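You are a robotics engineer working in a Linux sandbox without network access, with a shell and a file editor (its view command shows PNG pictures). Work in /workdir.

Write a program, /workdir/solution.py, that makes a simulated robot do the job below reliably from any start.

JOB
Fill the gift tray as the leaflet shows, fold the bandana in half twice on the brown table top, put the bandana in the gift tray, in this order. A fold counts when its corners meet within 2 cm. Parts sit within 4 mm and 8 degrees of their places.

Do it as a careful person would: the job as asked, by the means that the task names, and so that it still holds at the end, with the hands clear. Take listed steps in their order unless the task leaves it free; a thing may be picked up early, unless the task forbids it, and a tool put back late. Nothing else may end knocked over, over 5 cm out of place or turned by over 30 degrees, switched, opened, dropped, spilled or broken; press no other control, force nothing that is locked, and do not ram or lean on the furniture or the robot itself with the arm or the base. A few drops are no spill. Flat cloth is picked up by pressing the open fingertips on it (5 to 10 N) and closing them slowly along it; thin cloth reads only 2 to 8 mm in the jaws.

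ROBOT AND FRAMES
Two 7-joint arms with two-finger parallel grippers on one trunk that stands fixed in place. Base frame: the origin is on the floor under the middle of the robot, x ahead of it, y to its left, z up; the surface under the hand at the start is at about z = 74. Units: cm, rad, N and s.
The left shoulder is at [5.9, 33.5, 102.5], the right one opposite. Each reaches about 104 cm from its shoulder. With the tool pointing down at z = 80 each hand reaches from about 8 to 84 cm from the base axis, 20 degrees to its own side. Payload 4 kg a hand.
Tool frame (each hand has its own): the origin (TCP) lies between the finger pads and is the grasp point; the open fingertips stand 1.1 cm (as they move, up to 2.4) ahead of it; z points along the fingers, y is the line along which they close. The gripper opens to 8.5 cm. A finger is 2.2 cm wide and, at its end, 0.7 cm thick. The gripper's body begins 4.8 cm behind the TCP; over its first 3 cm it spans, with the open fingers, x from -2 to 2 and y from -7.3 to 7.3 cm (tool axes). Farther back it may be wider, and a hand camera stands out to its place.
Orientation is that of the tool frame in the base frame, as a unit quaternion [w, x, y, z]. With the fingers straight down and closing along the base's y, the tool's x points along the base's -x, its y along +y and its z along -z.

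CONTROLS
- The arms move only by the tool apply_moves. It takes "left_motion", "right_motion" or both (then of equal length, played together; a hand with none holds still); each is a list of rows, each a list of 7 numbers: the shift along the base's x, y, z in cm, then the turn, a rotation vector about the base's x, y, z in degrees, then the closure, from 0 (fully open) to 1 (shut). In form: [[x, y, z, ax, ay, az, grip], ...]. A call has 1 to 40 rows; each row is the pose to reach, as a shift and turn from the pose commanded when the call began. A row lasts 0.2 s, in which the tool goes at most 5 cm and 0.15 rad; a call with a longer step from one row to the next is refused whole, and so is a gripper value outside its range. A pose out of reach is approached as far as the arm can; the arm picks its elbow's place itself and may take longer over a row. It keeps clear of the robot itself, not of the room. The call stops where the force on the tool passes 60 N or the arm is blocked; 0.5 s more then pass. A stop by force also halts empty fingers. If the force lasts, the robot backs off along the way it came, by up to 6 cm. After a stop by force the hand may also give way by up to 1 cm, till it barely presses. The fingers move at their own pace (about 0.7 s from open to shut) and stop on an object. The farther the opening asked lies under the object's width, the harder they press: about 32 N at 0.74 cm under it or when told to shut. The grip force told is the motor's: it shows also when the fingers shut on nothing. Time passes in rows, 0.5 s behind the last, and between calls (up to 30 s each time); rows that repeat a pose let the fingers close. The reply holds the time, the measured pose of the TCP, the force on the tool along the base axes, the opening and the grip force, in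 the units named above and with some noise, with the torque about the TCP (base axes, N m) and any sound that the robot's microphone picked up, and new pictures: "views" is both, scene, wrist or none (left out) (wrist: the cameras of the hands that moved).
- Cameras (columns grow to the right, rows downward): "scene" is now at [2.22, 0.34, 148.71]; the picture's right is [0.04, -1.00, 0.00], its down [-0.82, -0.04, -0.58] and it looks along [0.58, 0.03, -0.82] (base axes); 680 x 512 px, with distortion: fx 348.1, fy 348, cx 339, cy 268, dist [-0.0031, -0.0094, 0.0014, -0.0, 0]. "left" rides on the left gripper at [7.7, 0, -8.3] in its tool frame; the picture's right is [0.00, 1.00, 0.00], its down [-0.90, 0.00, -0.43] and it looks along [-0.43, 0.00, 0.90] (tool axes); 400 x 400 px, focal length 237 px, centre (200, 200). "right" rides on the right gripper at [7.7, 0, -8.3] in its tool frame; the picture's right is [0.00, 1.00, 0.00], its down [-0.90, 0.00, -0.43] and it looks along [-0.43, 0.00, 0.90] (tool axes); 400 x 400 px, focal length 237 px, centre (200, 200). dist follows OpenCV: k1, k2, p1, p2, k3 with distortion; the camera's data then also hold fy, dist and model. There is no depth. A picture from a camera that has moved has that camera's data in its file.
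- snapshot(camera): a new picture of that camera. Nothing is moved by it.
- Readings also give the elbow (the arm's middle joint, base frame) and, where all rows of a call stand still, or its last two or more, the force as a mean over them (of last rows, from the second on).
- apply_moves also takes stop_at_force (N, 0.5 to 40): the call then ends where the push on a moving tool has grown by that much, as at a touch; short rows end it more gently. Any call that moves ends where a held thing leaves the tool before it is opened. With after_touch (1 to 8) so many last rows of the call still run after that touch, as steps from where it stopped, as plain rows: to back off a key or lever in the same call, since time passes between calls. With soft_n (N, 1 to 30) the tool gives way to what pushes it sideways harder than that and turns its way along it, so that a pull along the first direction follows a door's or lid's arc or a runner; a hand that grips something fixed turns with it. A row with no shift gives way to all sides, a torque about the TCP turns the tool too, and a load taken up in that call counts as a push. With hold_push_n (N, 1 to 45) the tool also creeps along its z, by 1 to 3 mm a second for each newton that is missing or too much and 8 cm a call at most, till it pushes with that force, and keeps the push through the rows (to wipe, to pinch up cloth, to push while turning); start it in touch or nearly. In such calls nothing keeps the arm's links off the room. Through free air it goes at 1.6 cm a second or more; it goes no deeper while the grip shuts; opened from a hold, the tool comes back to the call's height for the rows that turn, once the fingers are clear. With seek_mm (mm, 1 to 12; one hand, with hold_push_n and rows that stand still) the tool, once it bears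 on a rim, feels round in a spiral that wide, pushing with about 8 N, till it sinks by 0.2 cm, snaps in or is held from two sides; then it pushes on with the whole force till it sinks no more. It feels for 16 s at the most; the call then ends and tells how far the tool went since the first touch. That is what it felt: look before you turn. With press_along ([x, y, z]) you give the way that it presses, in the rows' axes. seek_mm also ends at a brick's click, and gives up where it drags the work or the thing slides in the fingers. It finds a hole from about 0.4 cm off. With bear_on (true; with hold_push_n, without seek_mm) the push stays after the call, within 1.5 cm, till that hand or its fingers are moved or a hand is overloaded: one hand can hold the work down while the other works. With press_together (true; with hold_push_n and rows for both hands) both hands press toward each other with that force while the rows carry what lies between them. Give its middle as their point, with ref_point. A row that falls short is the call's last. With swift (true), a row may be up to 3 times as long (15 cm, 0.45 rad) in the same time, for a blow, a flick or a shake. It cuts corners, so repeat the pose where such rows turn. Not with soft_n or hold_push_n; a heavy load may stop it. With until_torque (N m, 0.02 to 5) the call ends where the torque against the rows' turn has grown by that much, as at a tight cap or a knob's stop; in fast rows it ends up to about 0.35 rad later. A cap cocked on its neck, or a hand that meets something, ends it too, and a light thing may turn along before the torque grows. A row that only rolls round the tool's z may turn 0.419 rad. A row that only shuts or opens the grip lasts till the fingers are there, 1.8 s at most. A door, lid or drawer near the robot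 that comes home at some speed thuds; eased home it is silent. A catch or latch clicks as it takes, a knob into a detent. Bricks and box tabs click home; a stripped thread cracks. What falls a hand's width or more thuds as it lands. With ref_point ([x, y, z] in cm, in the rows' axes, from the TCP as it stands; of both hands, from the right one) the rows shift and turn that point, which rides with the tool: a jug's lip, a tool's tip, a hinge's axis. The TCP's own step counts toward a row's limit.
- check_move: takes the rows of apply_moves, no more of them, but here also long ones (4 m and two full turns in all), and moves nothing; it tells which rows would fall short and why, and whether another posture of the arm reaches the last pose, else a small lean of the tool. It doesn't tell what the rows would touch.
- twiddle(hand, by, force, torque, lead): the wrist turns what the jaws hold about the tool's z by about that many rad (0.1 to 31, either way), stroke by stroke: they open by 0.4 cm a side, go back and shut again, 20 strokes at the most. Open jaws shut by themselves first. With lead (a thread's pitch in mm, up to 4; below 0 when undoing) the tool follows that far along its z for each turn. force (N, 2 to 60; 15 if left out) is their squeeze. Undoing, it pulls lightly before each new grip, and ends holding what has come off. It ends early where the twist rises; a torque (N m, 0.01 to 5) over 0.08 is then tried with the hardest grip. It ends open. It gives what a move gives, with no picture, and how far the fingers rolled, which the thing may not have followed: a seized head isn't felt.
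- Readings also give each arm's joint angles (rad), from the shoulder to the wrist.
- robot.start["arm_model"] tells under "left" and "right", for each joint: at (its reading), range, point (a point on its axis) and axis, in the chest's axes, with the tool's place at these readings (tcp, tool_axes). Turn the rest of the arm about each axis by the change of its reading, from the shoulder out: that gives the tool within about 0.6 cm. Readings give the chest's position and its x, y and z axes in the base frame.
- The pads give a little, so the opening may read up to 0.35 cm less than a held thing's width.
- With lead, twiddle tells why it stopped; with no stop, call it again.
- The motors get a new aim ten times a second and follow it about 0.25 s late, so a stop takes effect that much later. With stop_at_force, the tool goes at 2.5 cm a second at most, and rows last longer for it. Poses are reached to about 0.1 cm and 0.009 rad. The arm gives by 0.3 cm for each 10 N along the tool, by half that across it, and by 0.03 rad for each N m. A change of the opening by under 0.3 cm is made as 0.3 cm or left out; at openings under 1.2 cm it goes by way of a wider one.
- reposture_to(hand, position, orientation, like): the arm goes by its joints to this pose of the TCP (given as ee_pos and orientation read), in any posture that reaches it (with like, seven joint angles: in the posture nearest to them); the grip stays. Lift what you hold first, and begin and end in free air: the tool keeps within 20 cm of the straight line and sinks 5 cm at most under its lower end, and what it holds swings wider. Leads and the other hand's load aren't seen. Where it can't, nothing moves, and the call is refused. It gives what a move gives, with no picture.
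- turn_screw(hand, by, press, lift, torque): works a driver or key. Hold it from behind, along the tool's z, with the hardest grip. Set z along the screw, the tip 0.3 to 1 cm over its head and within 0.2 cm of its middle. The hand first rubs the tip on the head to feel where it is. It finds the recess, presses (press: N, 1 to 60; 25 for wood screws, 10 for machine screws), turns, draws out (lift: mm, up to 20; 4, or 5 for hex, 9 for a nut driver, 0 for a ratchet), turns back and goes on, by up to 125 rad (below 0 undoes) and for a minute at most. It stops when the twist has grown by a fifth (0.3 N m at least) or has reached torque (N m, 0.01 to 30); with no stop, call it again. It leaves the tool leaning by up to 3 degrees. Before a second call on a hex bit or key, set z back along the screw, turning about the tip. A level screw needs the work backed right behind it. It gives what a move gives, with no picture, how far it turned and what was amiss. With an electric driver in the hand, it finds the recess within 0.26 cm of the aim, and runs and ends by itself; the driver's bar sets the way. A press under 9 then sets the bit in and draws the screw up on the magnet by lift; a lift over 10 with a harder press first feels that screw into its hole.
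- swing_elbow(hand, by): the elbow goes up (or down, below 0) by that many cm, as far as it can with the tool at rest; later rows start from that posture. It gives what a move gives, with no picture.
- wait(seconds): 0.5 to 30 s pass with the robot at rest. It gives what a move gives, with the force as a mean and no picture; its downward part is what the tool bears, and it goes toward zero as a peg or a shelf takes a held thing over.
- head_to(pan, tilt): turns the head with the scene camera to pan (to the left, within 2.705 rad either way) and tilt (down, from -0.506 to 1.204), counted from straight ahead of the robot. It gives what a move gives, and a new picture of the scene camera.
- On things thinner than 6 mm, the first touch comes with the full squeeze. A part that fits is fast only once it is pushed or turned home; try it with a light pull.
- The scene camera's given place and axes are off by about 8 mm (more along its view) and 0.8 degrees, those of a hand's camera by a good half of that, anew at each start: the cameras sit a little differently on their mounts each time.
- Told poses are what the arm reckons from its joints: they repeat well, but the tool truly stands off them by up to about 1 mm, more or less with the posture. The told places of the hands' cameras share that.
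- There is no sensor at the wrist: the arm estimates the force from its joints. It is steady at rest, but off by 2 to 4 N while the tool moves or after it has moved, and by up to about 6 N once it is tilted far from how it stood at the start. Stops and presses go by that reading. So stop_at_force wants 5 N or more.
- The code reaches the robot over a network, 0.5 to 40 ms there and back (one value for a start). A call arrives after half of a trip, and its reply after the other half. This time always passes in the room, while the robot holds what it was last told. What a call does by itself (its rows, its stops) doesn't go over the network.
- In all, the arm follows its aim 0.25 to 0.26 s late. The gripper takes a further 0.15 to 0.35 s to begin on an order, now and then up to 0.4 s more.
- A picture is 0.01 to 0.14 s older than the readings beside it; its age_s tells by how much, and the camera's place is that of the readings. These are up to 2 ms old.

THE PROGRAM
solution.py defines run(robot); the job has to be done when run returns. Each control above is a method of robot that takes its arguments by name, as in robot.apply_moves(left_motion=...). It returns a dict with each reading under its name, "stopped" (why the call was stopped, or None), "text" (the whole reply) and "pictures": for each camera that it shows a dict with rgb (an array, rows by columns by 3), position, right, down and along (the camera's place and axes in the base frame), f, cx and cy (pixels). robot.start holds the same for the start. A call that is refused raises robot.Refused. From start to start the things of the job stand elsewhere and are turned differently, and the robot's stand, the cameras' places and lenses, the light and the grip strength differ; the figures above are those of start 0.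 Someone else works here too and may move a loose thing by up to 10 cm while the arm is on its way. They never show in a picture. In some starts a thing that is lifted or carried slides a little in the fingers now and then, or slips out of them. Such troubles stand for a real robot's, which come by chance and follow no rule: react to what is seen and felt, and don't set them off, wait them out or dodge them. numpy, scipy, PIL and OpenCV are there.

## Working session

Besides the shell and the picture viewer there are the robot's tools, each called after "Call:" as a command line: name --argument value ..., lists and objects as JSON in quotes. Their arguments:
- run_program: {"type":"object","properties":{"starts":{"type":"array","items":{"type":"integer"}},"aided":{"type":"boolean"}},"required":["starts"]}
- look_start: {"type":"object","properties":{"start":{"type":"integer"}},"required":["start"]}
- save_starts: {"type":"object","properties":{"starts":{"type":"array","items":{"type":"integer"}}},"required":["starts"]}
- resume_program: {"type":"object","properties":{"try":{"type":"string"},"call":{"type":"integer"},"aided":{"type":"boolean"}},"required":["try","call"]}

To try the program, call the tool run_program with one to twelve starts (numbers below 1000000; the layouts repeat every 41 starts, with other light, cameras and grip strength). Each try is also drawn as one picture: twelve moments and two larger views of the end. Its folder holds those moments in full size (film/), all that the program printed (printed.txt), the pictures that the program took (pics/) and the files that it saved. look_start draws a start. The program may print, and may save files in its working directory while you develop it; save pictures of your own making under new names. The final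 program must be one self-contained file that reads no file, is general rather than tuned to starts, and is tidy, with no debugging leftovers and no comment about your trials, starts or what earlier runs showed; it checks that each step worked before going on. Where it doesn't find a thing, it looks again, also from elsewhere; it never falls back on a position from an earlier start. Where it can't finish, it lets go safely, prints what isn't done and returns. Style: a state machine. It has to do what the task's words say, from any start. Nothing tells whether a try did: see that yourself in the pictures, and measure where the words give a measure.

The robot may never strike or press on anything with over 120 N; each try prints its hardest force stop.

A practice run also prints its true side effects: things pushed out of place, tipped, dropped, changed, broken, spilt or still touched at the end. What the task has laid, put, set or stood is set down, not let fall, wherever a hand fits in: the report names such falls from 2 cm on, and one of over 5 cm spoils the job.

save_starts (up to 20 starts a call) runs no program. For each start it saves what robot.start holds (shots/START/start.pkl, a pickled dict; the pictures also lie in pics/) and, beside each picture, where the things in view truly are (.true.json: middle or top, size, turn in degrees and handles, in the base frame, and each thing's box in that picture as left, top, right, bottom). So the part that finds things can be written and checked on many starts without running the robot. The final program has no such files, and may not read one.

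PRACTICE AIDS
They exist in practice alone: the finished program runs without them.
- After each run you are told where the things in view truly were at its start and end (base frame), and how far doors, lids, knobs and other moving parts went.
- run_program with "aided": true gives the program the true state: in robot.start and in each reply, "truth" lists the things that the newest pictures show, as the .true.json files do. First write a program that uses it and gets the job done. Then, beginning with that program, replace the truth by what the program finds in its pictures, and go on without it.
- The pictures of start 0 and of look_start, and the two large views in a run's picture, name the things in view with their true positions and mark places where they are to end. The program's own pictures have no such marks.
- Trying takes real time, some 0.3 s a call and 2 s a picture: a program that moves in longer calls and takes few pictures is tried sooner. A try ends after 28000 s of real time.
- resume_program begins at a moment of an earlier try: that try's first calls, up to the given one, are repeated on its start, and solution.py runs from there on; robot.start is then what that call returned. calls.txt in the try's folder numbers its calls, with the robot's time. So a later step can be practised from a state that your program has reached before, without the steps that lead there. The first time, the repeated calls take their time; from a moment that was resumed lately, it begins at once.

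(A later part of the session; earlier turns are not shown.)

View /workdir/tmp/m.png

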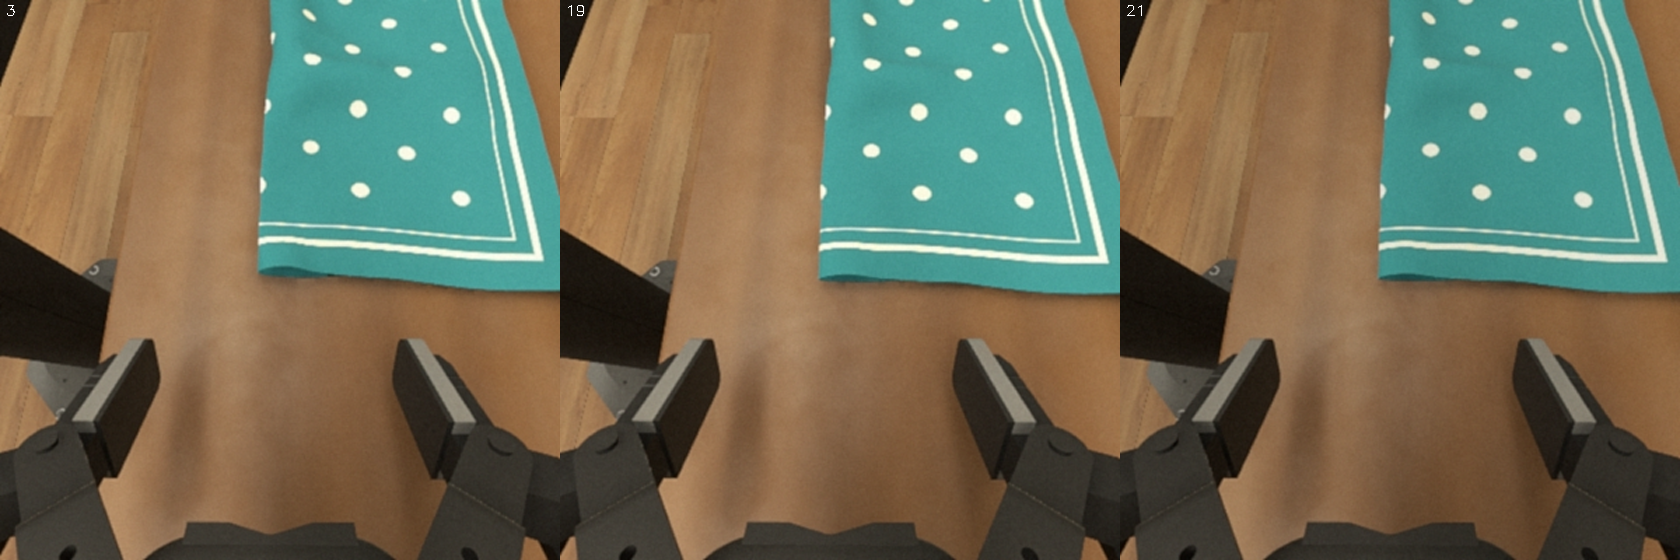

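```bash
cd /workdir && wc -l src/*.py dev/*.py && cat src/a_geom.py src/b_things.py src/d_motion.py
```

```text
   165 src/a_geom.py
    62 src/b_things.py
   314 src/c_vision.py
   187 src/d_motion.py
   255 src/e_scene.py
   382 src/f_parts.py
    33 dev/base0.py
    66 dev/base1.py
    79 dev/base2.py
   102 dev/c_lib.py
    93 dev/cl1.py
    55 dev/colstat.py
    28 dev/e_parts.py
     4 dev/e_survey.py
     9 dev/ed.py
    23 dev/kin0.py
    72 dev/meas.py
    14 dev/mont.py
    16 dev/ov.py
    23 dev/replay.py
     8 dev/show.py
    14 dev/slides.py
    10 dev/snaps.py
     9 dev/state.py
     7 dev/truth.py
    19 dev/vz.py
    41 dev/wrap.py
  2090 total
import functools
import heapq
import itertools

import cv2
import numpy as np
from scipy import ndimage
from scipy.spatial.transform import Rotation

# ---------------------------------------------------------------- geometry

UP = np.array([0., 0., 1.])
norm = np.linalg.norm


def vec(*values):
    return np.array(values, float)


def unit(v):
    return np.asarray(v, float) / max(norm(v), 1e-9)


def at_height(p, z):
    return vec(p[0], p[1], z)


def at_level(points, z):
    return np.c_[points[:, :2], np.full(len(points), z)]


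def level(v):
    return unit(at_height(v, 0))


def heading(v):
    return np.degrees(np.arctan2(v[1], v[0]))


def towards(degrees):
    return vec(np.cos(np.radians(degrees)), np.sin(np.radians(degrees)), 0)


def turn(rotation_vector):
    """The rotation matrix of a rotation vector in degrees."""
    return cv2.Rodrigues(np.radians(np.asarray(rotation_vector, float)))[0]


def turn_of(matrix):
    return Rotation.from_matrix(matrix).as_rotvec(degrees=True)


def angle_between(a, b):
    return np.degrees(np.arccos(np.clip(unit(a) @ unit(b), -1, 1)))


def nearest_turn(angle, reference, period=360):
    return angle + period * round((reference - angle) / period)


class Frame:
    """A rigid placement: frame(points) maps points out of it, a @ b chains two."""

    def __init__(self, p=(0, 0, 0), R=np.eye(3)):
        self.p, self.R = np.array(p, float), np.array(R, float)

    def __call__(self, points):
        return np.asarray(points, float) @ self.R.T + self.p

    def __matmul__(self, other):
        return Frame(self(other.p), self.R @ other.R)

    @property
    def inv(self):
        return Frame(-self.R.T @ self.p, self.R.T)

    def shifted(self, by):
        return Frame(self.p + by, self.R)

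    def turned(self, rotation_vector):
        """Turned about its own origin, by a vector in the outer axes."""
        return Frame(self.p, turn(rotation_vector) @ self.R)


def frame(x=0., y=0., z=0., yaw=0.):
    return Frame((x, y, z), turn((0, 0, yaw)))


class Solid:
    """An upright box or cylinder in the frame of the thing that it belongs to."""

    def __init__(self, x, y, size, z0, z1, colour=None, bore=0.):
        self.round, self.bore = np.isscalar(size), bore
        sx, sy = (size, size) if self.round else size
        self.mid, self.half = vec(x, y, (z0 + z1) / 2), vec(sx, sy, z1 - z0) / 2
        self.colour = colour

    def distance(self, points):
        """How far the points lie outside; below zero inside."""
        q = np.abs(points - self.mid)
        if self.round:
            q = np.stack([np.hypot(q[..., 0], q[..., 1]), q[..., 2]], -1) - self.half[1:]
        else:
            q = q - self.half
        return norm(np.maximum(q, 0), axis=-1) + np.minimum(q.max(-1), 0)

    def hides(self, points, eye, grow=0.):
        """Whether the solid lies between each point and the eye."""
        o, d, half = points - self.mid, eye - points, self.half + grow
        d = np.where(np.abs(d) < 1e-9, 1e-9, d)
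        a, b = (-half - o) / d, (half - o) / d
        enter, leave = np.minimum(a, b).max(1), np.maximum(a, b).min(1)
        if self.round:
            dd, od = (d[:, :2] ** 2).sum(1), (o * d)[:, :2].sum(1)
            root = np.sqrt(np.maximum(od ** 2 - dd * ((o[:, :2] ** 2).sum(1) - half[0] ** 2), 0))
            enter, leave = np.maximum(enter, (-od - root) / dd), np.minimum(leave, (root - od) / dd)
        return np.minimum(leave, 1) > np.maximum(enter, 0)

    def grown(self, by):
        size = 2 * (self.half[0] if self.round else self.half[:2]) + 2 * by
        return Solid(*self.mid[:2], size, self.mid[2] - 1.1 * self.half[2], self.mid[2] + 1.1 * self.half[2], self.colour, self.bore - 2 * by)

    def skin(self, step):
        """Points on the surface, and the outward area vector that each stands for."""
        def spread(half):
            n = max(2, int(round(2 * half / step)))
            return ((np.arange(n) + .5) / n * 2 - 1) * half, 2 * half / n
        rows = []
        for axis in [2] if self.round else range(3):
            i, j = (axis + 1) % 3, (axis + 2) % 3
            (us, du), (vs, dv) = spread(self.half[i]), spread(self.half[j])
            for u, v, side in itertools.product(us, vs, (-1, 1)):
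                if not self.round or self.bore / 2 <= np.hypot(u, v) < self.half[0]:
                    rows.append(np.r_[np.roll([side * self.half[axis], u, v], axis), np.roll([side * du * dv, 0, 0], axis)])
        if self.round:
            (arcs, du), (zs, dv) = spread(np.pi * self.half[0]), spread(self.half[2])
            for arc, z in itertools.product(arcs, zs):
                out = towards(np.degrees(arc / self.half[0]))
                rows.append(np.r_[out * self.half[0] + z * UP, out * du * dv])
        return np.array(rows)[:, :3] + self.mid, np.array(rows)[:, 3:]


def line(a, b, step=.3):
    """An edge as rows of point and direction."""
    a, b = vec(*a), vec(*b)
    n = int(np.clip(norm(b - a) / step, 2, 24))
    margin = min(.25 / norm(b - a), .3)
    return np.c_[a + np.linspace(margin, 1 - margin, n)[:, None] * (b - a), np.tile(unit(b - a), (n, 1))]


def circle(x, y, z, diameter):
    a = np.linspace(0, 2 * np.pi, int(8 + 8 * diameter), endpoint=False)
    c, s = np.cos(a), np.sin(a)
    return np.c_[x + c * diameter / 2, y + s * diameter / 2, 0 * a + z, -s, c, 0 * a]


def rectangle(x, y, z, size):
    corners = [(x + i * size[0] / 2, y + j * size[1] / 2, z) for i, j in ((-1, -1), (1, -1), (1, 1), (-1, 1))]
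    return np.vstack([line(corners[k - 1], corners[k]) for k in range(4)])


def box_edges(size, z0, z1):
    posts = [line((i * size[0] / 2, j * size[1] / 2, z0), (i * size[0] / 2, j * size[1] / 2, z1))
             for i in (-1, 1) for j in (-1, 1)]
    return np.vstack([rectangle(0, 0, z0, size), rectangle(0, 0, z1, size)] + posts)


# ---------------------------------------------------------------- the things (cm)

TABLE = 74.
TRAY_SIZE, TRAY_HEIGHT, TRAY_WALL = (21.8, 28.4), 3., .4
SLOT_Y, INSERT_Y, BED_Y = 6.93, 10.86, -3.9       # the divider, the insert and the bandana in the tray
INSERT_TOP, POCKET_DEPTH, WELL_DEPTH = 3.8, 1.6, 1.6
POCKET_X = {'yellow': -8.2, 'green': -5.1, 'blue': -2., 'pink': 1.1}
WELL_X, PEG_X, PEG_TOP, RING_HEIGHT = 4.75, 8.39, 6.6, 1.5
CLOTH_SIDE = 33.


class Thing:
    """A rigid thing: its shape and its looks.

    solids are its body, looks the coloured shapes by which it is found, edges the lines by which it is
    measured, spins the turns about its upright axis that leave it as it was, and rests the ways it may lie
    other than upright."""

    def __init__(self, name, solids, edges, spins=(0,), looks=None, grain=.45, rests=()):
        self.name, self.solids, self.edges, self.spins = name, solids, np.vstack(edges), spins
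        self.looks, self.grain, self.rests = looks or solids, grain, [Frame(), *rests]
        self.radius = norm(solids[0].mid[:2]) + norm(solids[0].half[:2])
        self.points = np.vstack([solid.skin(.7)[0] for solid in solids] + [self.edges[::2, :3]])

    def distance(self, points, pose):
        local = pose.inv(points)
        return np.min([solid.distance(local) for solid in self.solids], 0)


def lying(rotation_vector, height):
    return Frame(height * UP, turn(rotation_vector))


def make_things():
    """Each thing stands on the origin of its own frame."""
    (width, length), any_spin = TRAY_SIZE, range(0, 360, 15)
    walls = [Solid(side * (width - TRAY_WALL) / 2, 0, (TRAY_WALL, length), 0, TRAY_HEIGHT) for side in (-1, 1)]
    walls += [Solid(0, side * (length - TRAY_WALL) / 2, (width, TRAY_WALL), 0, TRAY_HEIGHT) for side in (-1, 1)]
    ribs = [(i * 10.25, SLOT_Y + j * .85) for i in (-1, 1) for j in (-1, 1)]
    things = [
        Thing('tray', walls + [Solid(0, 0, TRAY_SIZE, 0, TRAY_WALL)] + [Solid(x, y, (.5, .4), 0, TRAY_HEIGHT) for x, y in ribs],
              [box_edges((21.86, 28.4), 0, TRAY_HEIGHT)],
              looks=[Solid(0, 0, TRAY_SIZE, 0, TRAY_HEIGHT, 'pale')], grain=2.),
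        Thing('divider', [Solid(0, 0, (20.9, 1.2), 0, 3.6, 'gold')], [box_edges((20.9, 1.22), 0, 3.56)], (0, 180), grain=.8,
              rests=[lying((90, 0, 0), .6)]),
        Thing('insert', [Solid(0, 0, (20, 5.6), 0, INSERT_TOP, 'red'), Solid(PEG_X, 0, 1.5, INSERT_TOP, PEG_TOP, 'red')],
              [box_edges((20, 5.56), 0, INSERT_TOP), circle(WELL_X, 0, INSERT_TOP, 3.3), circle(PEG_X, 0, PEG_TOP, 1.5)]
              + [rectangle(x, 0, INSERT_TOP, (2.48, 1.67)) for x in POCKET_X.values()]
              + [circle(x, -1.85, INSERT_TOP, 1.2) for x in POCKET_X.values()], grain=1.),
        Thing('pot', [Solid(0, 0, 3.2, 0, 3.3)], [circle(0, 0, 0, 3.15), circle(0, 0, 3.2, 3.22)], any_spin,
              looks=[Solid(0, 0, 3.2, 2.2, 3.2, 'pale')], rests=[lying((90, 0, 0), 1.6)]),
        Thing('leaflet', [Solid(0, 0, (42, .4), 0, 29.7)], [line((-21, 0, 0), (21, 0, 0))])]
    for colour in POCKET_X:
        body, cap = Solid(0, 0, (2.4, 1.6), 0, 3.5, {'yellow': 'gold', 'pink': 'red'}.get(colour, colour)), Solid(0, 0, 1.3, 3.5, 5, 'gold')
        things.append(Thing(colour, [body, cap], [box_edges((2.37, 1.53), 0, 3.43), circle(0, 0, 4.93, 1.3)], (0, 180),
                            rests=[lying((90, 0, 0), .8), lying((0, 90, 0), 1.2)]))
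    for name, looks in (('gold ring', Solid(0, 0, 2.6, .4, RING_HEIGHT, 'gold', 1.5)), ('silver ring', Solid(0, 0, 2.7, 1.4, 1.45, 'pale', 1.8))):
        things.append(Thing(name, [Solid(0, 0, 2.6, 0, RING_HEIGHT)], [circle(0, 0, 1.46, 2.61), circle(0, 0, 1.46, 1.93)],
                            any_spin, looks=[looks], grain=.3, rests=[lying((90, 0, 0), 1.3)]))
    return {thing.name: thing for thing in things}


# ---------------------------------------------------------------- moving

HANDS, WIDE_OPEN = ('left', 'right'), 8.5
FINGERS_DOWN = np.diag([-1., 1., -1.])
WRIST_TO_TCP, ARM_SPAN = 30.95, (28., 71.5)        # the span from shoulder to wrist in which the arm works well


class Trouble(Exception):
    """A step that did not work."""


class Stance:
    """A tool pose as its TCP, its yaw (counted on past a full turn) and the lean of the fingers, with the opening."""

    def __init__(self, p, yaw, lean=(0, 0), opening=WIDE_OPEN):
        self.p, self.yaw, self.lean, self.opening = vec(*p), float(yaw), vec(*lean[:2]), opening

    @classmethod
    def of(cls, tool, near_yaw, opening):
        fingers = tool.R[:, 2]
        lean = level(fingers) * angle_between(fingers, -UP)
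        upright = turn(np.cross(lean, UP)).T @ tool.R @ FINGERS_DOWN
        return cls(tool.p, nearest_turn(heading(upright[:, 0]), near_yaw), lean, opening)

    @classmethod
    def by_tips(cls, tips, yaw, lean, opening):
        stance = cls(tips, yaw, lean, opening)
        return stance.but(by=-stance.tool.R[:, 2] * tip_reach(opening))

    @property
    def tool(self):
        return Frame(self.p, turn((self.lean[1], -self.lean[0], 0)) @ turn((0, 0, self.yaw)) @ FINGERS_DOWN)

    def but(self, by=(0, 0, 0), z=None, opening=None):
        p = self.p + by
        return Stance(p if z is None else at_height(p, z), self.yaw, self.lean, self.opening if opening is None else opening)

    def mix(self, other, t):
        return Stance(self.p + (other.p - self.p) * t, self.yaw + (other.yaw - self.yaw) * t,
                      self.lean + (other.lean - self.lean) * t, self.opening + (other.opening - self.opening) * t)

    def steps_to(self, other, step):
        turning = np.hypot(other.yaw - self.yaw, 1.3 * norm(other.lean - self.lean))
        return max(1, int(np.ceil(max(norm(other.p - self.p) / step, turning / min(8, 3 + 4 * step)) - 1e-6)))


class Arm:
    """The kinematics of one arm, to try a way in thought before going it."""

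    def __init__(self, start, hand):
        model, chest = start['arm_model'][hand], Frame(start['chest position'], np.array(start['chest axes']).T)
        self.zero, self.range = vec(*model['at']), np.array(model['range'])
        self.pivots, self.axes = chest(model['point']), [unit(chest.R @ axis) for axis in model['axis']]
        self.tool = chest @ Frame(model['tcp'], Rotation.from_matrix(np.array(model['tool_axes']).T).as_matrix())
        self.shoulder = vec(5.9, 33.5 if hand == 'left' else -33.5, 102.5)

    def bearing(self, p):
        return heading(p - self.shoulder)

    def span(self, tool):
        return norm(tool.p - WRIST_TO_TCP * tool.R[:, 2] - self.shoulder)

    def stance(self, tool, opening):
        """The stance of this tool pose that keeps the last joint nearest to its middle."""
        return Stance.of(tool, self.bearing(tool.p) + 180, opening)

    def forward(self, q):
        R, shift, pivots, axes = np.eye(3), np.zeros(3), [], []
        for pivot, axis, angle in zip(self.pivots, self.axes, q - self.zero):
            pivots.append(R @ pivot + shift)
            axes.append(R @ axis)
            R = R @ cv2.Rodrigues(axis * angle)[0]
            shift = pivots[-1] - R @ pivot
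        p = R @ self.tool.p + shift
        return p, R @ self.tool.R, np.vstack([np.cross(axes, p - np.array(pivots)).T, 30 * np.array(axes).T])

    def follow(self, q, stances):
        """The joint angles at the end of a way through these stances; None where the arm can't go it."""
        q = vec(*q)
        slack = np.minimum(np.minimum(q - self.range[:, 0], self.range[:, 1] - q) - .03, .08)
        for a, b in zip(stances, stances[1:]):
            n = int(np.ceil(a.steps_to(b, 5) / 2))
            for goal in (a.mix(b, (k + 1) / n).tool for k in range(n)):
                for _ in range(10):
                    p, R, J = self.forward(q)
                    miss = np.r_[goal.p - p, 30 * cv2.Rodrigues(goal.R @ R.T)[0].ravel()]
                    if norm(miss) < .15:
                        break
                    q += J.T @ np.linalg.solve(J @ J.T + .5 * np.eye(6), miss * min(1, 6 / norm(miss)))
                else:
                    return None
                if (q < self.range[:, 0] + slack).any() or (q > self.range[:, 1] - slack).any():
                    return None
        return q


class Body:
    """The robot: its arms, its cameras and its latest readings."""

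    def __init__(self, robot):
        self.robot, self.reading = robot, robot.start
        self.arms = {hand: Arm(robot.start, hand) for hand in HANDS}
        self.cameras = {name: Camera() for name in HANDS + ('scene',)}
        self.asked = {hand: WIDE_OPEN for hand in HANDS}

    def joints(self, hand):
        return self.reading[hand + '_joint angles']

    def width(self, hand):
        return self.reading[hand + '_gripper_width']

    def holds(self, hand):
        return self.reading[hand + '_grasp_force'] > 3 and self.width(hand) > .12

    def tool(self, hand):
        w, x, y, z = self.reading[hand + '_orientation']
        return Frame(self.reading[hand + '_ee_pos'], Rotation.from_quat([x, y, z, w]).as_matrix())

    def stance(self, hand):
        tool, roll = self.tool(hand), np.degrees(self.joints(hand)[6]) * (1 if hand == 'right' else -1)
        return Stance.of(tool, self.arms[hand].bearing(tool.p) + 180 + roll, self.asked[hand])

    def can_go(self, hand, way):
        return self.arms[hand].follow(self.joints(hand), [self.stance(hand)] + way) is not None

    def view(self, name):
        self.reading = {**self.reading, **self.robot.snapshot(camera=name)}
        picture, camera = self.reading['pictures'][name], self.cameras[name]
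        if name in HANDS:
            return View(picture, camera, self.tool(name), self.width(name))
        return View(picture, camera, limbs=np.vstack([self.limbs(hand) for hand in HANDS]))

    def limbs(self, hand):
        """Points along an arm, from the trunk to the hand."""
        shoulder, tool = self.arms[hand].shoulder, self.tool(hand)
        joints = [shoulder * (0, .3, 1), shoulder, self.reading[hand + '_elbow'], tool((0, 0, -WRIST_TO_TCP)), tool((0, 0, -5))]
        return np.vstack([np.linspace(a, b, 12) for a, b in zip(joints, joints[1:])])

    def go(self, ways, step=4.5, rest=0, **options):
        """Takes each hand through its list of stances, all in step. Tells why the move was stopped, or None."""
        rows, last = {hand: [] for hand in ways}, {hand: self.stance(hand) for hand in ways}
        for goals in zip(*ways.values()):
            n = max(last[hand].steps_to(goal, step) for hand, goal in zip(ways, goals))
            for hand, goal in zip(ways, goals):
                rows[hand] += [last[hand].mix(goal, (k + 1) / n) for k in range(n)]
                last[hand] = goal
        rows = {hand: rows[hand] + [last[hand]] * rest for hand in ways}
        while any(rows.values()):
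            now = {hand: self.stance(hand) for hand in ways}
            n = min(sum(1 for _ in itertools.takewhile(lambda s: abs(s.yaw - now[hand].yaw) < 160, rows[hand][:40])) for hand in ways)
            stopped = self.send({hand: rows[hand][:n] for hand in ways}, options)
            if stopped:
                return stopped
            if not options and any(norm(self.tool(hand).p - rows[hand][n - 1].p) > 1.5 for hand in ways):
                return 'the arm fell short'
            rows = {hand: rows[hand][n:] for hand in ways}
        return None

    def send(self, rows, options):
        motions = {}
        for hand, stances in rows.items():
            tool = self.tool(hand)
            motions[hand + '_motion'] = [[*(s.p - tool.p).tolist(), *turn_of(s.tool.R @ tool.R.T).tolist(),
                                          float(np.clip(1 - s.opening / WIDE_OPEN, 0, 1))] for s in stances]
            self.asked[hand] = stances[-1].opening
        self.reading = self.robot.apply_moves(**motions, **options)
        return self.reading['stopped']

    def move(self, hand, *way, **settings):
        """A move through free air, which has to arrive."""
        stopped = self.go({hand: way}, **settings)
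        if stopped:
            raise Trouble(f'the {hand} hand was stopped: {stopped}')

    def home_in(self, hand, goal):
        """Brings the tool onto a stance more exactly than one move does."""
        for _ in range(3):
            self.move(hand, goal, step=1.5, rest=1)
            tool = self.tool(hand)
            print('  home', tool.p - goal.p, turn_of(tool.R @ goal.tool.R.T))  #D
            if norm((tool.p - goal.p)[:2]) < .025 and norm(turn_of(tool.R @ goal.tool.R.T)) < .25:
                return

    def grip(self, hand, opening):
        return self.go({hand: [self.stance(hand).but(opening=opening)]})
```

```bash
cd /workdir && cat dev/c_lib.py dev/wrap.py dev/build.sh
```

```text
import os,json,fcntl
def job():
    with open('/workdir/tmp/queue.txt','r+') as f:
        fcntl.flock(f,fcntl.LOCK_EX); L=f.read().strip().split('\n'); f.seek(0); f.truncate(); f.write('\n'.join(L[1:]))
    print('! job',L[0]); return L[0]
def setup(robot):
    if 'arm_model' not in robot.start: robot.start={**robot.start,'arm_model':pickle.load(open('/workdir/shots/0/start.pkl','rb'))['arm_model']}
    global body,scene,RB
    RB=robot; body=Body(robot); scene=Scene(body)
    for h in HANDS: body.asked[h]=0 if body.holds(h) else min(8.5,body.width(h))
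def corners(): return np.array(RB.truth['bandana']['own_corners'])
def report(tag,cam='right'):
    body.view(cam); c=corners(); d=norm(c[:,None]-c[None],axis=2)
    print('!',tag,'max %.1f'%d.max(),'pairs %.1f %.1f'%(d[0,3],d[1,2]),' '.join(str(list(np.round(x-c.mean(0),1))).replace('np.float64','').replace('(','').replace(')','').replace(' ','') for x in c),'top',RB.truth['bandana']['top_z'],'w',body.width('left'),body.width('right'))
def travel(goals,cruise=CRUISE):
    st={h:body.stance(h) for h in goals}
    r=body.go({h:[st[h].but(z=max(st[h].p[2],cruise)),g.but(z=max(g.p[2],cruise)),g] for h,g in goals.items()})
    if r: raise Trouble(r)
def pinch(goals,push=8,n=8,shift=None):
    travel({h:g.but(by=2*UP) for h,g in goals.items()},85)
    body.go({h:[g.but(by=.6*UP)] for h,g in goals.items()})
    now={h:body.stance(h) for h in goals}
    rows={h:[s]*3+[s.but(opening=s.opening*(1-t),by=(0,0,0) if shift is None else shift*t) for t in np.linspace(0,1,n+1)[1:]] for h,s in now.items()}
    body.send({h:r+r[-1:]*2 for h,r in rows.items()},dict(hold_push_n=push))
def state(s):
    st=pickle.load(open(f'/workdir/tmp/state_{s}.pkl','rb'))
    for n,(m,c,b) in st['cams'].items(): k=body.cameras[n]; k.mount,k.calibrated,k.brown=m,c,b
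    scene.placed[scene.leaflet]=Frame(*st['leaflet']); t=st['truth']['gift tray']; scene.placed[scene.tray]=frame(*t['centre'][:2],TABLE,t['yaw']); scene.table=st['table']
    for n in PARTS: h=scene.things[SEATS[n].host]; scene.placed[scene.things[n]]=scene.placed[h]@SEATS[n].pose; scene.hosts[scene.things[n]]=h
    if 'bandana' not in RB.truth: RB.truth['bandana']=st['truth']['bandana']
def must(r):
    if r: raise Trouble(r)
def lift(hands,H,step=2,lean=(0,0),by=(0,0,0)):
    must(body.go({h:[Stance.by_tips(at_height(body.stance(h).p+by,TABLE+H),body.stance(h).yaw,lean,0)] for h in hands},step=step))
def drape(ends,yaws,d,hang,tilt=(10,25),brush=8,floor=TABLE,zend=.9,more=0,lean=vec(0,0,0),step=1.5,extra=.5):
    rest=hang-2-zend; way=[(rest+extra+brush,hang+1,0),(rest+extra,hang-2,0),(0,zend,1),(-more,zend,1)]
    def at(h,k): b,z,t=way[k]; return Stance.by_tips(at_height(ends[h]-d*(more+b),floor+z),yaws[h],(lean[h] if isinstance(lean,dict) else lean)-d*(tilt[0]+t*(tilt[1]-tilt[0])),0)
    must(body.go({h:[at(h,0)] for h in ends},step=2,rest=3))
    must(body.go({h:[at(h,k) for k in range(1,4)] for h in ends},step=step))
def release(hands,d,w=3):
    body.go({h:[body.stance(h).but(opening=w)] for h in hands})
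    st={h:body.stance(h) for h in hands}
    body.go({h:[s.but(by=-4*s.tool.R[:,2]),Stance(at_height(s.p-d*8,92),s.yaw)] for h,s in st.items()})
def yaw_y(d,ref): return nearest_turn(heading(d)-90,ref,180)
def fold1(to,w0=4,inb=5,yaw=0,**kw):
    c=corners(); Lm,Rm=(c[0]+c[3])/2,(c[1]+c[2])/2; e=level(Lm-Rm); f=np.cross(e,UP)
    Y=dict(left=yaw_y(f,270),right=yaw_y(f,90)); P=dict(left=Lm-e*inb,right=Rm+e*inb); half=norm(P['left']-P['right'])/2
    pinch({h:Stance.by_tips(at_height(P[h],TABLE),Y[h],(0,0),w0) for h in P})
    lift(P,17,lean=vec(15,0)); f=towards(yaw); e=towards(yaw+90)
    drape(dict(left=vec(*to,0)+e*half,right=vec(*to,0)-e*half),dict(left=270+yaw,right=90+yaw),-f,15.2,**kw); release(P,-f); report('fold1')
    body.move('left',Stance((40,55,98),body.stance('left').yaw))
def strip():
    c=corners(); S,T=(c[1]+c[2])/2,(c[0]+c[3])/2; f=level(T-S); e=np.cross(f,UP)
    return at_height((S+T)/2,TABLE),f,e
def fold2(w0=5,inb=8,push=8,n=8,sign=1,**kw):
    m,f,e=strip(); p=m-e*inb; Y=dict(right=yaw_y(f,180))
    pinch(dict(right=Stance.by_tips(p,Y['right'],(0,0),w0)),push,n); report('pinch')
    lift(Y,17); report('hang')
    drape(dict(right=p-f*sign*16),Y,-f*sign,17.2-w0/2,**kw); report('laid')
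    release(Y,-f*sign); report('fold2')
def fold2b(w0=6,a=2.5,b=13,push=8,n=8,sign=1,sp=10,**kw):
    m,f,e=strip(); Y=dict(left=yaw_y(f,180),right=yaw_y(f,360)); P=dict(left=m-e*a,right=m-e*b); LN=dict(left=-e*sp,right=e*sp)
    body.move('right',Stance(at_height(P['right']-f*12-e*3,92),Y['right']))
    pinch({h:Stance.by_tips(P[h]+UP*1.1*np.sin(np.radians(sp)),Y[h],LN[h],w0) for h in P},push,n); report('pinch')
    must(body.go({h:[body.stance(h).but(z=TABLE+2.4+16)] for h in P},step=2)); report('hang')
    drape({h:P[h]-f*sign*16 for h in P},Y,-f*sign,17.2-w0/2,lean=LN,**kw); report('laid')
    must(body.go({h:[body.stance(h).but(opening=3)] for h in P}))
    must(body.go({h:[body.stance(h).but(by=-6*body.tool(h).R[:,2]),body.stance(h).but(by=-14*body.tool(h).R[:,2])] for h in P})); report('fold2')
    body.move('left',Stance((45,45,98),body.stance('left').yaw))
def edge(end,roll=3,w0=3.5,out=.4,follow=1,a=1.5,push=8,n=6,H=4):
    c=corners(); m,f,e=strip(); f=f*end; pair=c[[1,2]] if end>0 else c[[0,3]]
    p=pair[np.argmin(pair@f)]; p=at_height(p+e*((pair@e).min()-p@e-a)+f*(w0/2-out),TABLE+.2)
    Y=yaw_y(f,180); s=Stance.by_tips(p,Y,f*roll,w0)
    pinch(dict(right=s),push,n,shift=f*follow*w0/2); body.view('right'); w=body.width('right')
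    t=body.stance('right'); body.move('right',t.but(by=H*UP+f*1.5),step=1.5,rest=1); body.view('right')
    c=corners(); pair=c[[1,2]] if end>0 else c[[0,3]]; tp=body.tool('right')((0,0,tip_reach(0)))
    print('!',(roll,w0,out,follow),w,body.width('right'),*[np.round([(x-tp)@e,(x-tp)@f,x[2]-tp[2]],1) for x in pair])
    body.move('right',t.but(by=.8*UP-f*w0*(1+follow)/2),step=1.5); body.grip('right',3); body.move('right',body.stance('right').but(by=6*UP)); body.view('right')
def fold2c(w0=3.5,out=.4,roll=3,a=1.5,b=13,sp=(0,20),H=10,tilt=20,zend=1.0,follow=-1,wipe=3,over=0):
    c=corners(); m,f,e=strip(); f=-f; pair=c[[0,3]]; p=pair[np.argmin(pair@f)]; p=at_height(p+e*((pair@e).min()-p@e)+f*(w0/2-out),TABLE+.2)
    Y=dict(left=yaw_y(f,180),right=yaw_y(f,360)); P=dict(left=p-e*a,right=p-e*b); LN=dict(left=e*sp[0],right=e*sp[1])
    body.move('right',Stance(at_height(P['right']+f*16-e*3,92),Y['right']))
    pinch({h:Stance.by_tips(P[h]+UP*1.1*np.sin(np.radians(norm(LN[h]))),Y[h],LN[h]+f*roll,w0) for h in P},8,6,shift=f*follow*w0/2); report('pinch')
    c=corners(); T=c[[1,2]].mean(0); S={h:body.tool(h)((0,0,tip_reach(0))) for h in P}; D=f*((T-S['left'])@f-(w0-out)+over)+e*((T-S['left'])@e-a)
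    def arc(h,t): return Stance.by_tips(S[h]+D*(1-np.cos(np.pi*t))/2+UP*(H*np.sin(np.pi*t)+zend*t),Y[h],LN[h]-f*tilt*t,0)
    must(body.go({h:[arc(h,t) for t in np.linspace(.05,.5,10)] for h in P},step=2)); report('top')
    must(body.go({h:[arc(h,t) for t in np.linspace(.55,1,10)] for h in P},step=2)); report('laid')
    must(body.go({h:[body.stance(h).but(opening=2.5)] for h in P})); report('open')
    must(body.go({h:[body.stance(h).but(by=f*wipe+UP*.5),body.stance(h).but(by=f*wipe+5*UP),body.stance(h).but(by=-f*3+10*UP)] for h in P},step=1)); report('fold2')
    body.move('left',Stance((45,45,98),body.stance('left').yaw))
    body.move('right',Stance(at_height(corners().mean(0)+(-2,4,0),90),body.stance('right').yaw)); body.view('right')
def sideview(p,d,dist=10,lean=45):
    s=Stance(p,0,d*lean); s=Stance(p,nearest_turn(heading(-d),body.stance('right').yaw),d*lean); travel(dict(right=s.but(by=-s.tool.R[:,2]*dist)),85); return body.view('right')
def iron():
    m,f,e=strip(); end=m-f*16.5-e*15.3
    sideview(end,f,7)
    for k in range(4):
        s=Stance.by_tips(end+f*(1+2*k)+UP*.2,90,(0,0),0)
        body.move('right',s.but(by=3*UP)); body.go(dict(right=[s.but(by=-.6*UP)]),step=1,rest=3); print('!',body.reading['right_force']); body.move('right',s.but(by=3*UP))
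    sideview(end,f,7); RB.wait(seconds=3); body.view('right')
def exp(robot):
    setup(robot); exec(job(),globals())


# ---- development only
import pickle, time, traceback, sys
np.set_printoptions(precision=2, suppress=True, linewidth=200)
NM={'gift tray':'tray','divider bar':'divider','velvet insert':'insert','hand cream pot':'pot','gold scarf ring':'gold ring','silver scarf ring':'silver ring','leaflet':'leaflet','bandana':'bandana',**{c+' miniature':c for c in POCKET_X}}
class Logged:
    def __init__(s, robot):
        s.r=robot; s.log=[]; s.truth={}; s.start=robot.start; s.Refused=robot.Refused; s.n=0; s.f=open('calls.log','w'); s.keep('start',{},robot.start); s.t0=time.time()
    def keep(s,name,kw,rep):
        for t in rep.get('truth',[]):
            if 'top' not in t: s.truth[NM.get(t['name'],t['name'])]=t
        r=dict(rep); r['pictures']={k:{**p,'rgb':cv2.imencode('.png',np.asarray(p['rgb']))[1]} for k,p in rep.get('pictures',{}).items()}
        s.log.append((name,kw,r))
    def __getattr__(s,name):
        def call(**kw):
            rep=getattr(s.r,name)(**kw); s.keep(name,kw,rep); s.n+=1
            line=f"{s.n} {name[:5]} t{rep.get('time_s',0):.1f} r{time.time()-s.t0:.0f} "+' '.join(f'{k}={v}' for k,v in kw.items() if 'motion' not in k)
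            for h in HANDS:
                if h+'_motion' in kw: line+=f" {h[0]}[{len(kw[h+'_motion'])}] {np.array(rep[h+'_ee_pos'])} F{rep[h+'_force']} w{rep[h+'_gripper_width']} g{rep[h+'_grasp_force']} q{np.round(rep[h+'_joint angles'],1)[[2,5,6]]}"
            s.f.write(line+' '+str(rep.get('stopped') or '')[:90]+'\n'); s.f.flush()
            return rep
        return call
class Tee:
    def __init__(s,f): s.f=f; s.o=sys.stdout
    def write(s,t): s.f.write(t)
    def flush(s): s.f.flush()
def compare(scene,truth):
    for t,p in scene.placed.items():
        if t.name in truth and t.name!='leaflet':
            u=truth[t.name]; per=360/len(t.spins)
            print('  err',t.name,(p.p[:2]-u['centre'][:2]),round((heading(p.R[:,0])-u['yaw']+per/2)%per-per/2,1) if per>20 else '')
_run=globals().get('run')
def run(robot):
    global LOG
    LOG=Logged(robot); out=sys.stdout; sys.stdout=Tee(LOG.f); end='ok'
    try: (globals().get('exp') or _run)(LOG)
    except Exception: end=traceback.format_exc().strip().split('\n')[-1][-200:]; traceback.print_exc(file=sys.stdout)
    finally:
        sys.stdout=out; pickle.dump(LOG.log,open('log.pkl','wb')); LOG.f.close()
        print(end); print('\n'.join(l for l in open('calls.log').read().split('\n') if l.startswith('!'))[-900:])
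cd /workdir; cat src/*.py dev/wrap.py "$@" > solution.py; python3 -m py_compile solution.py
```

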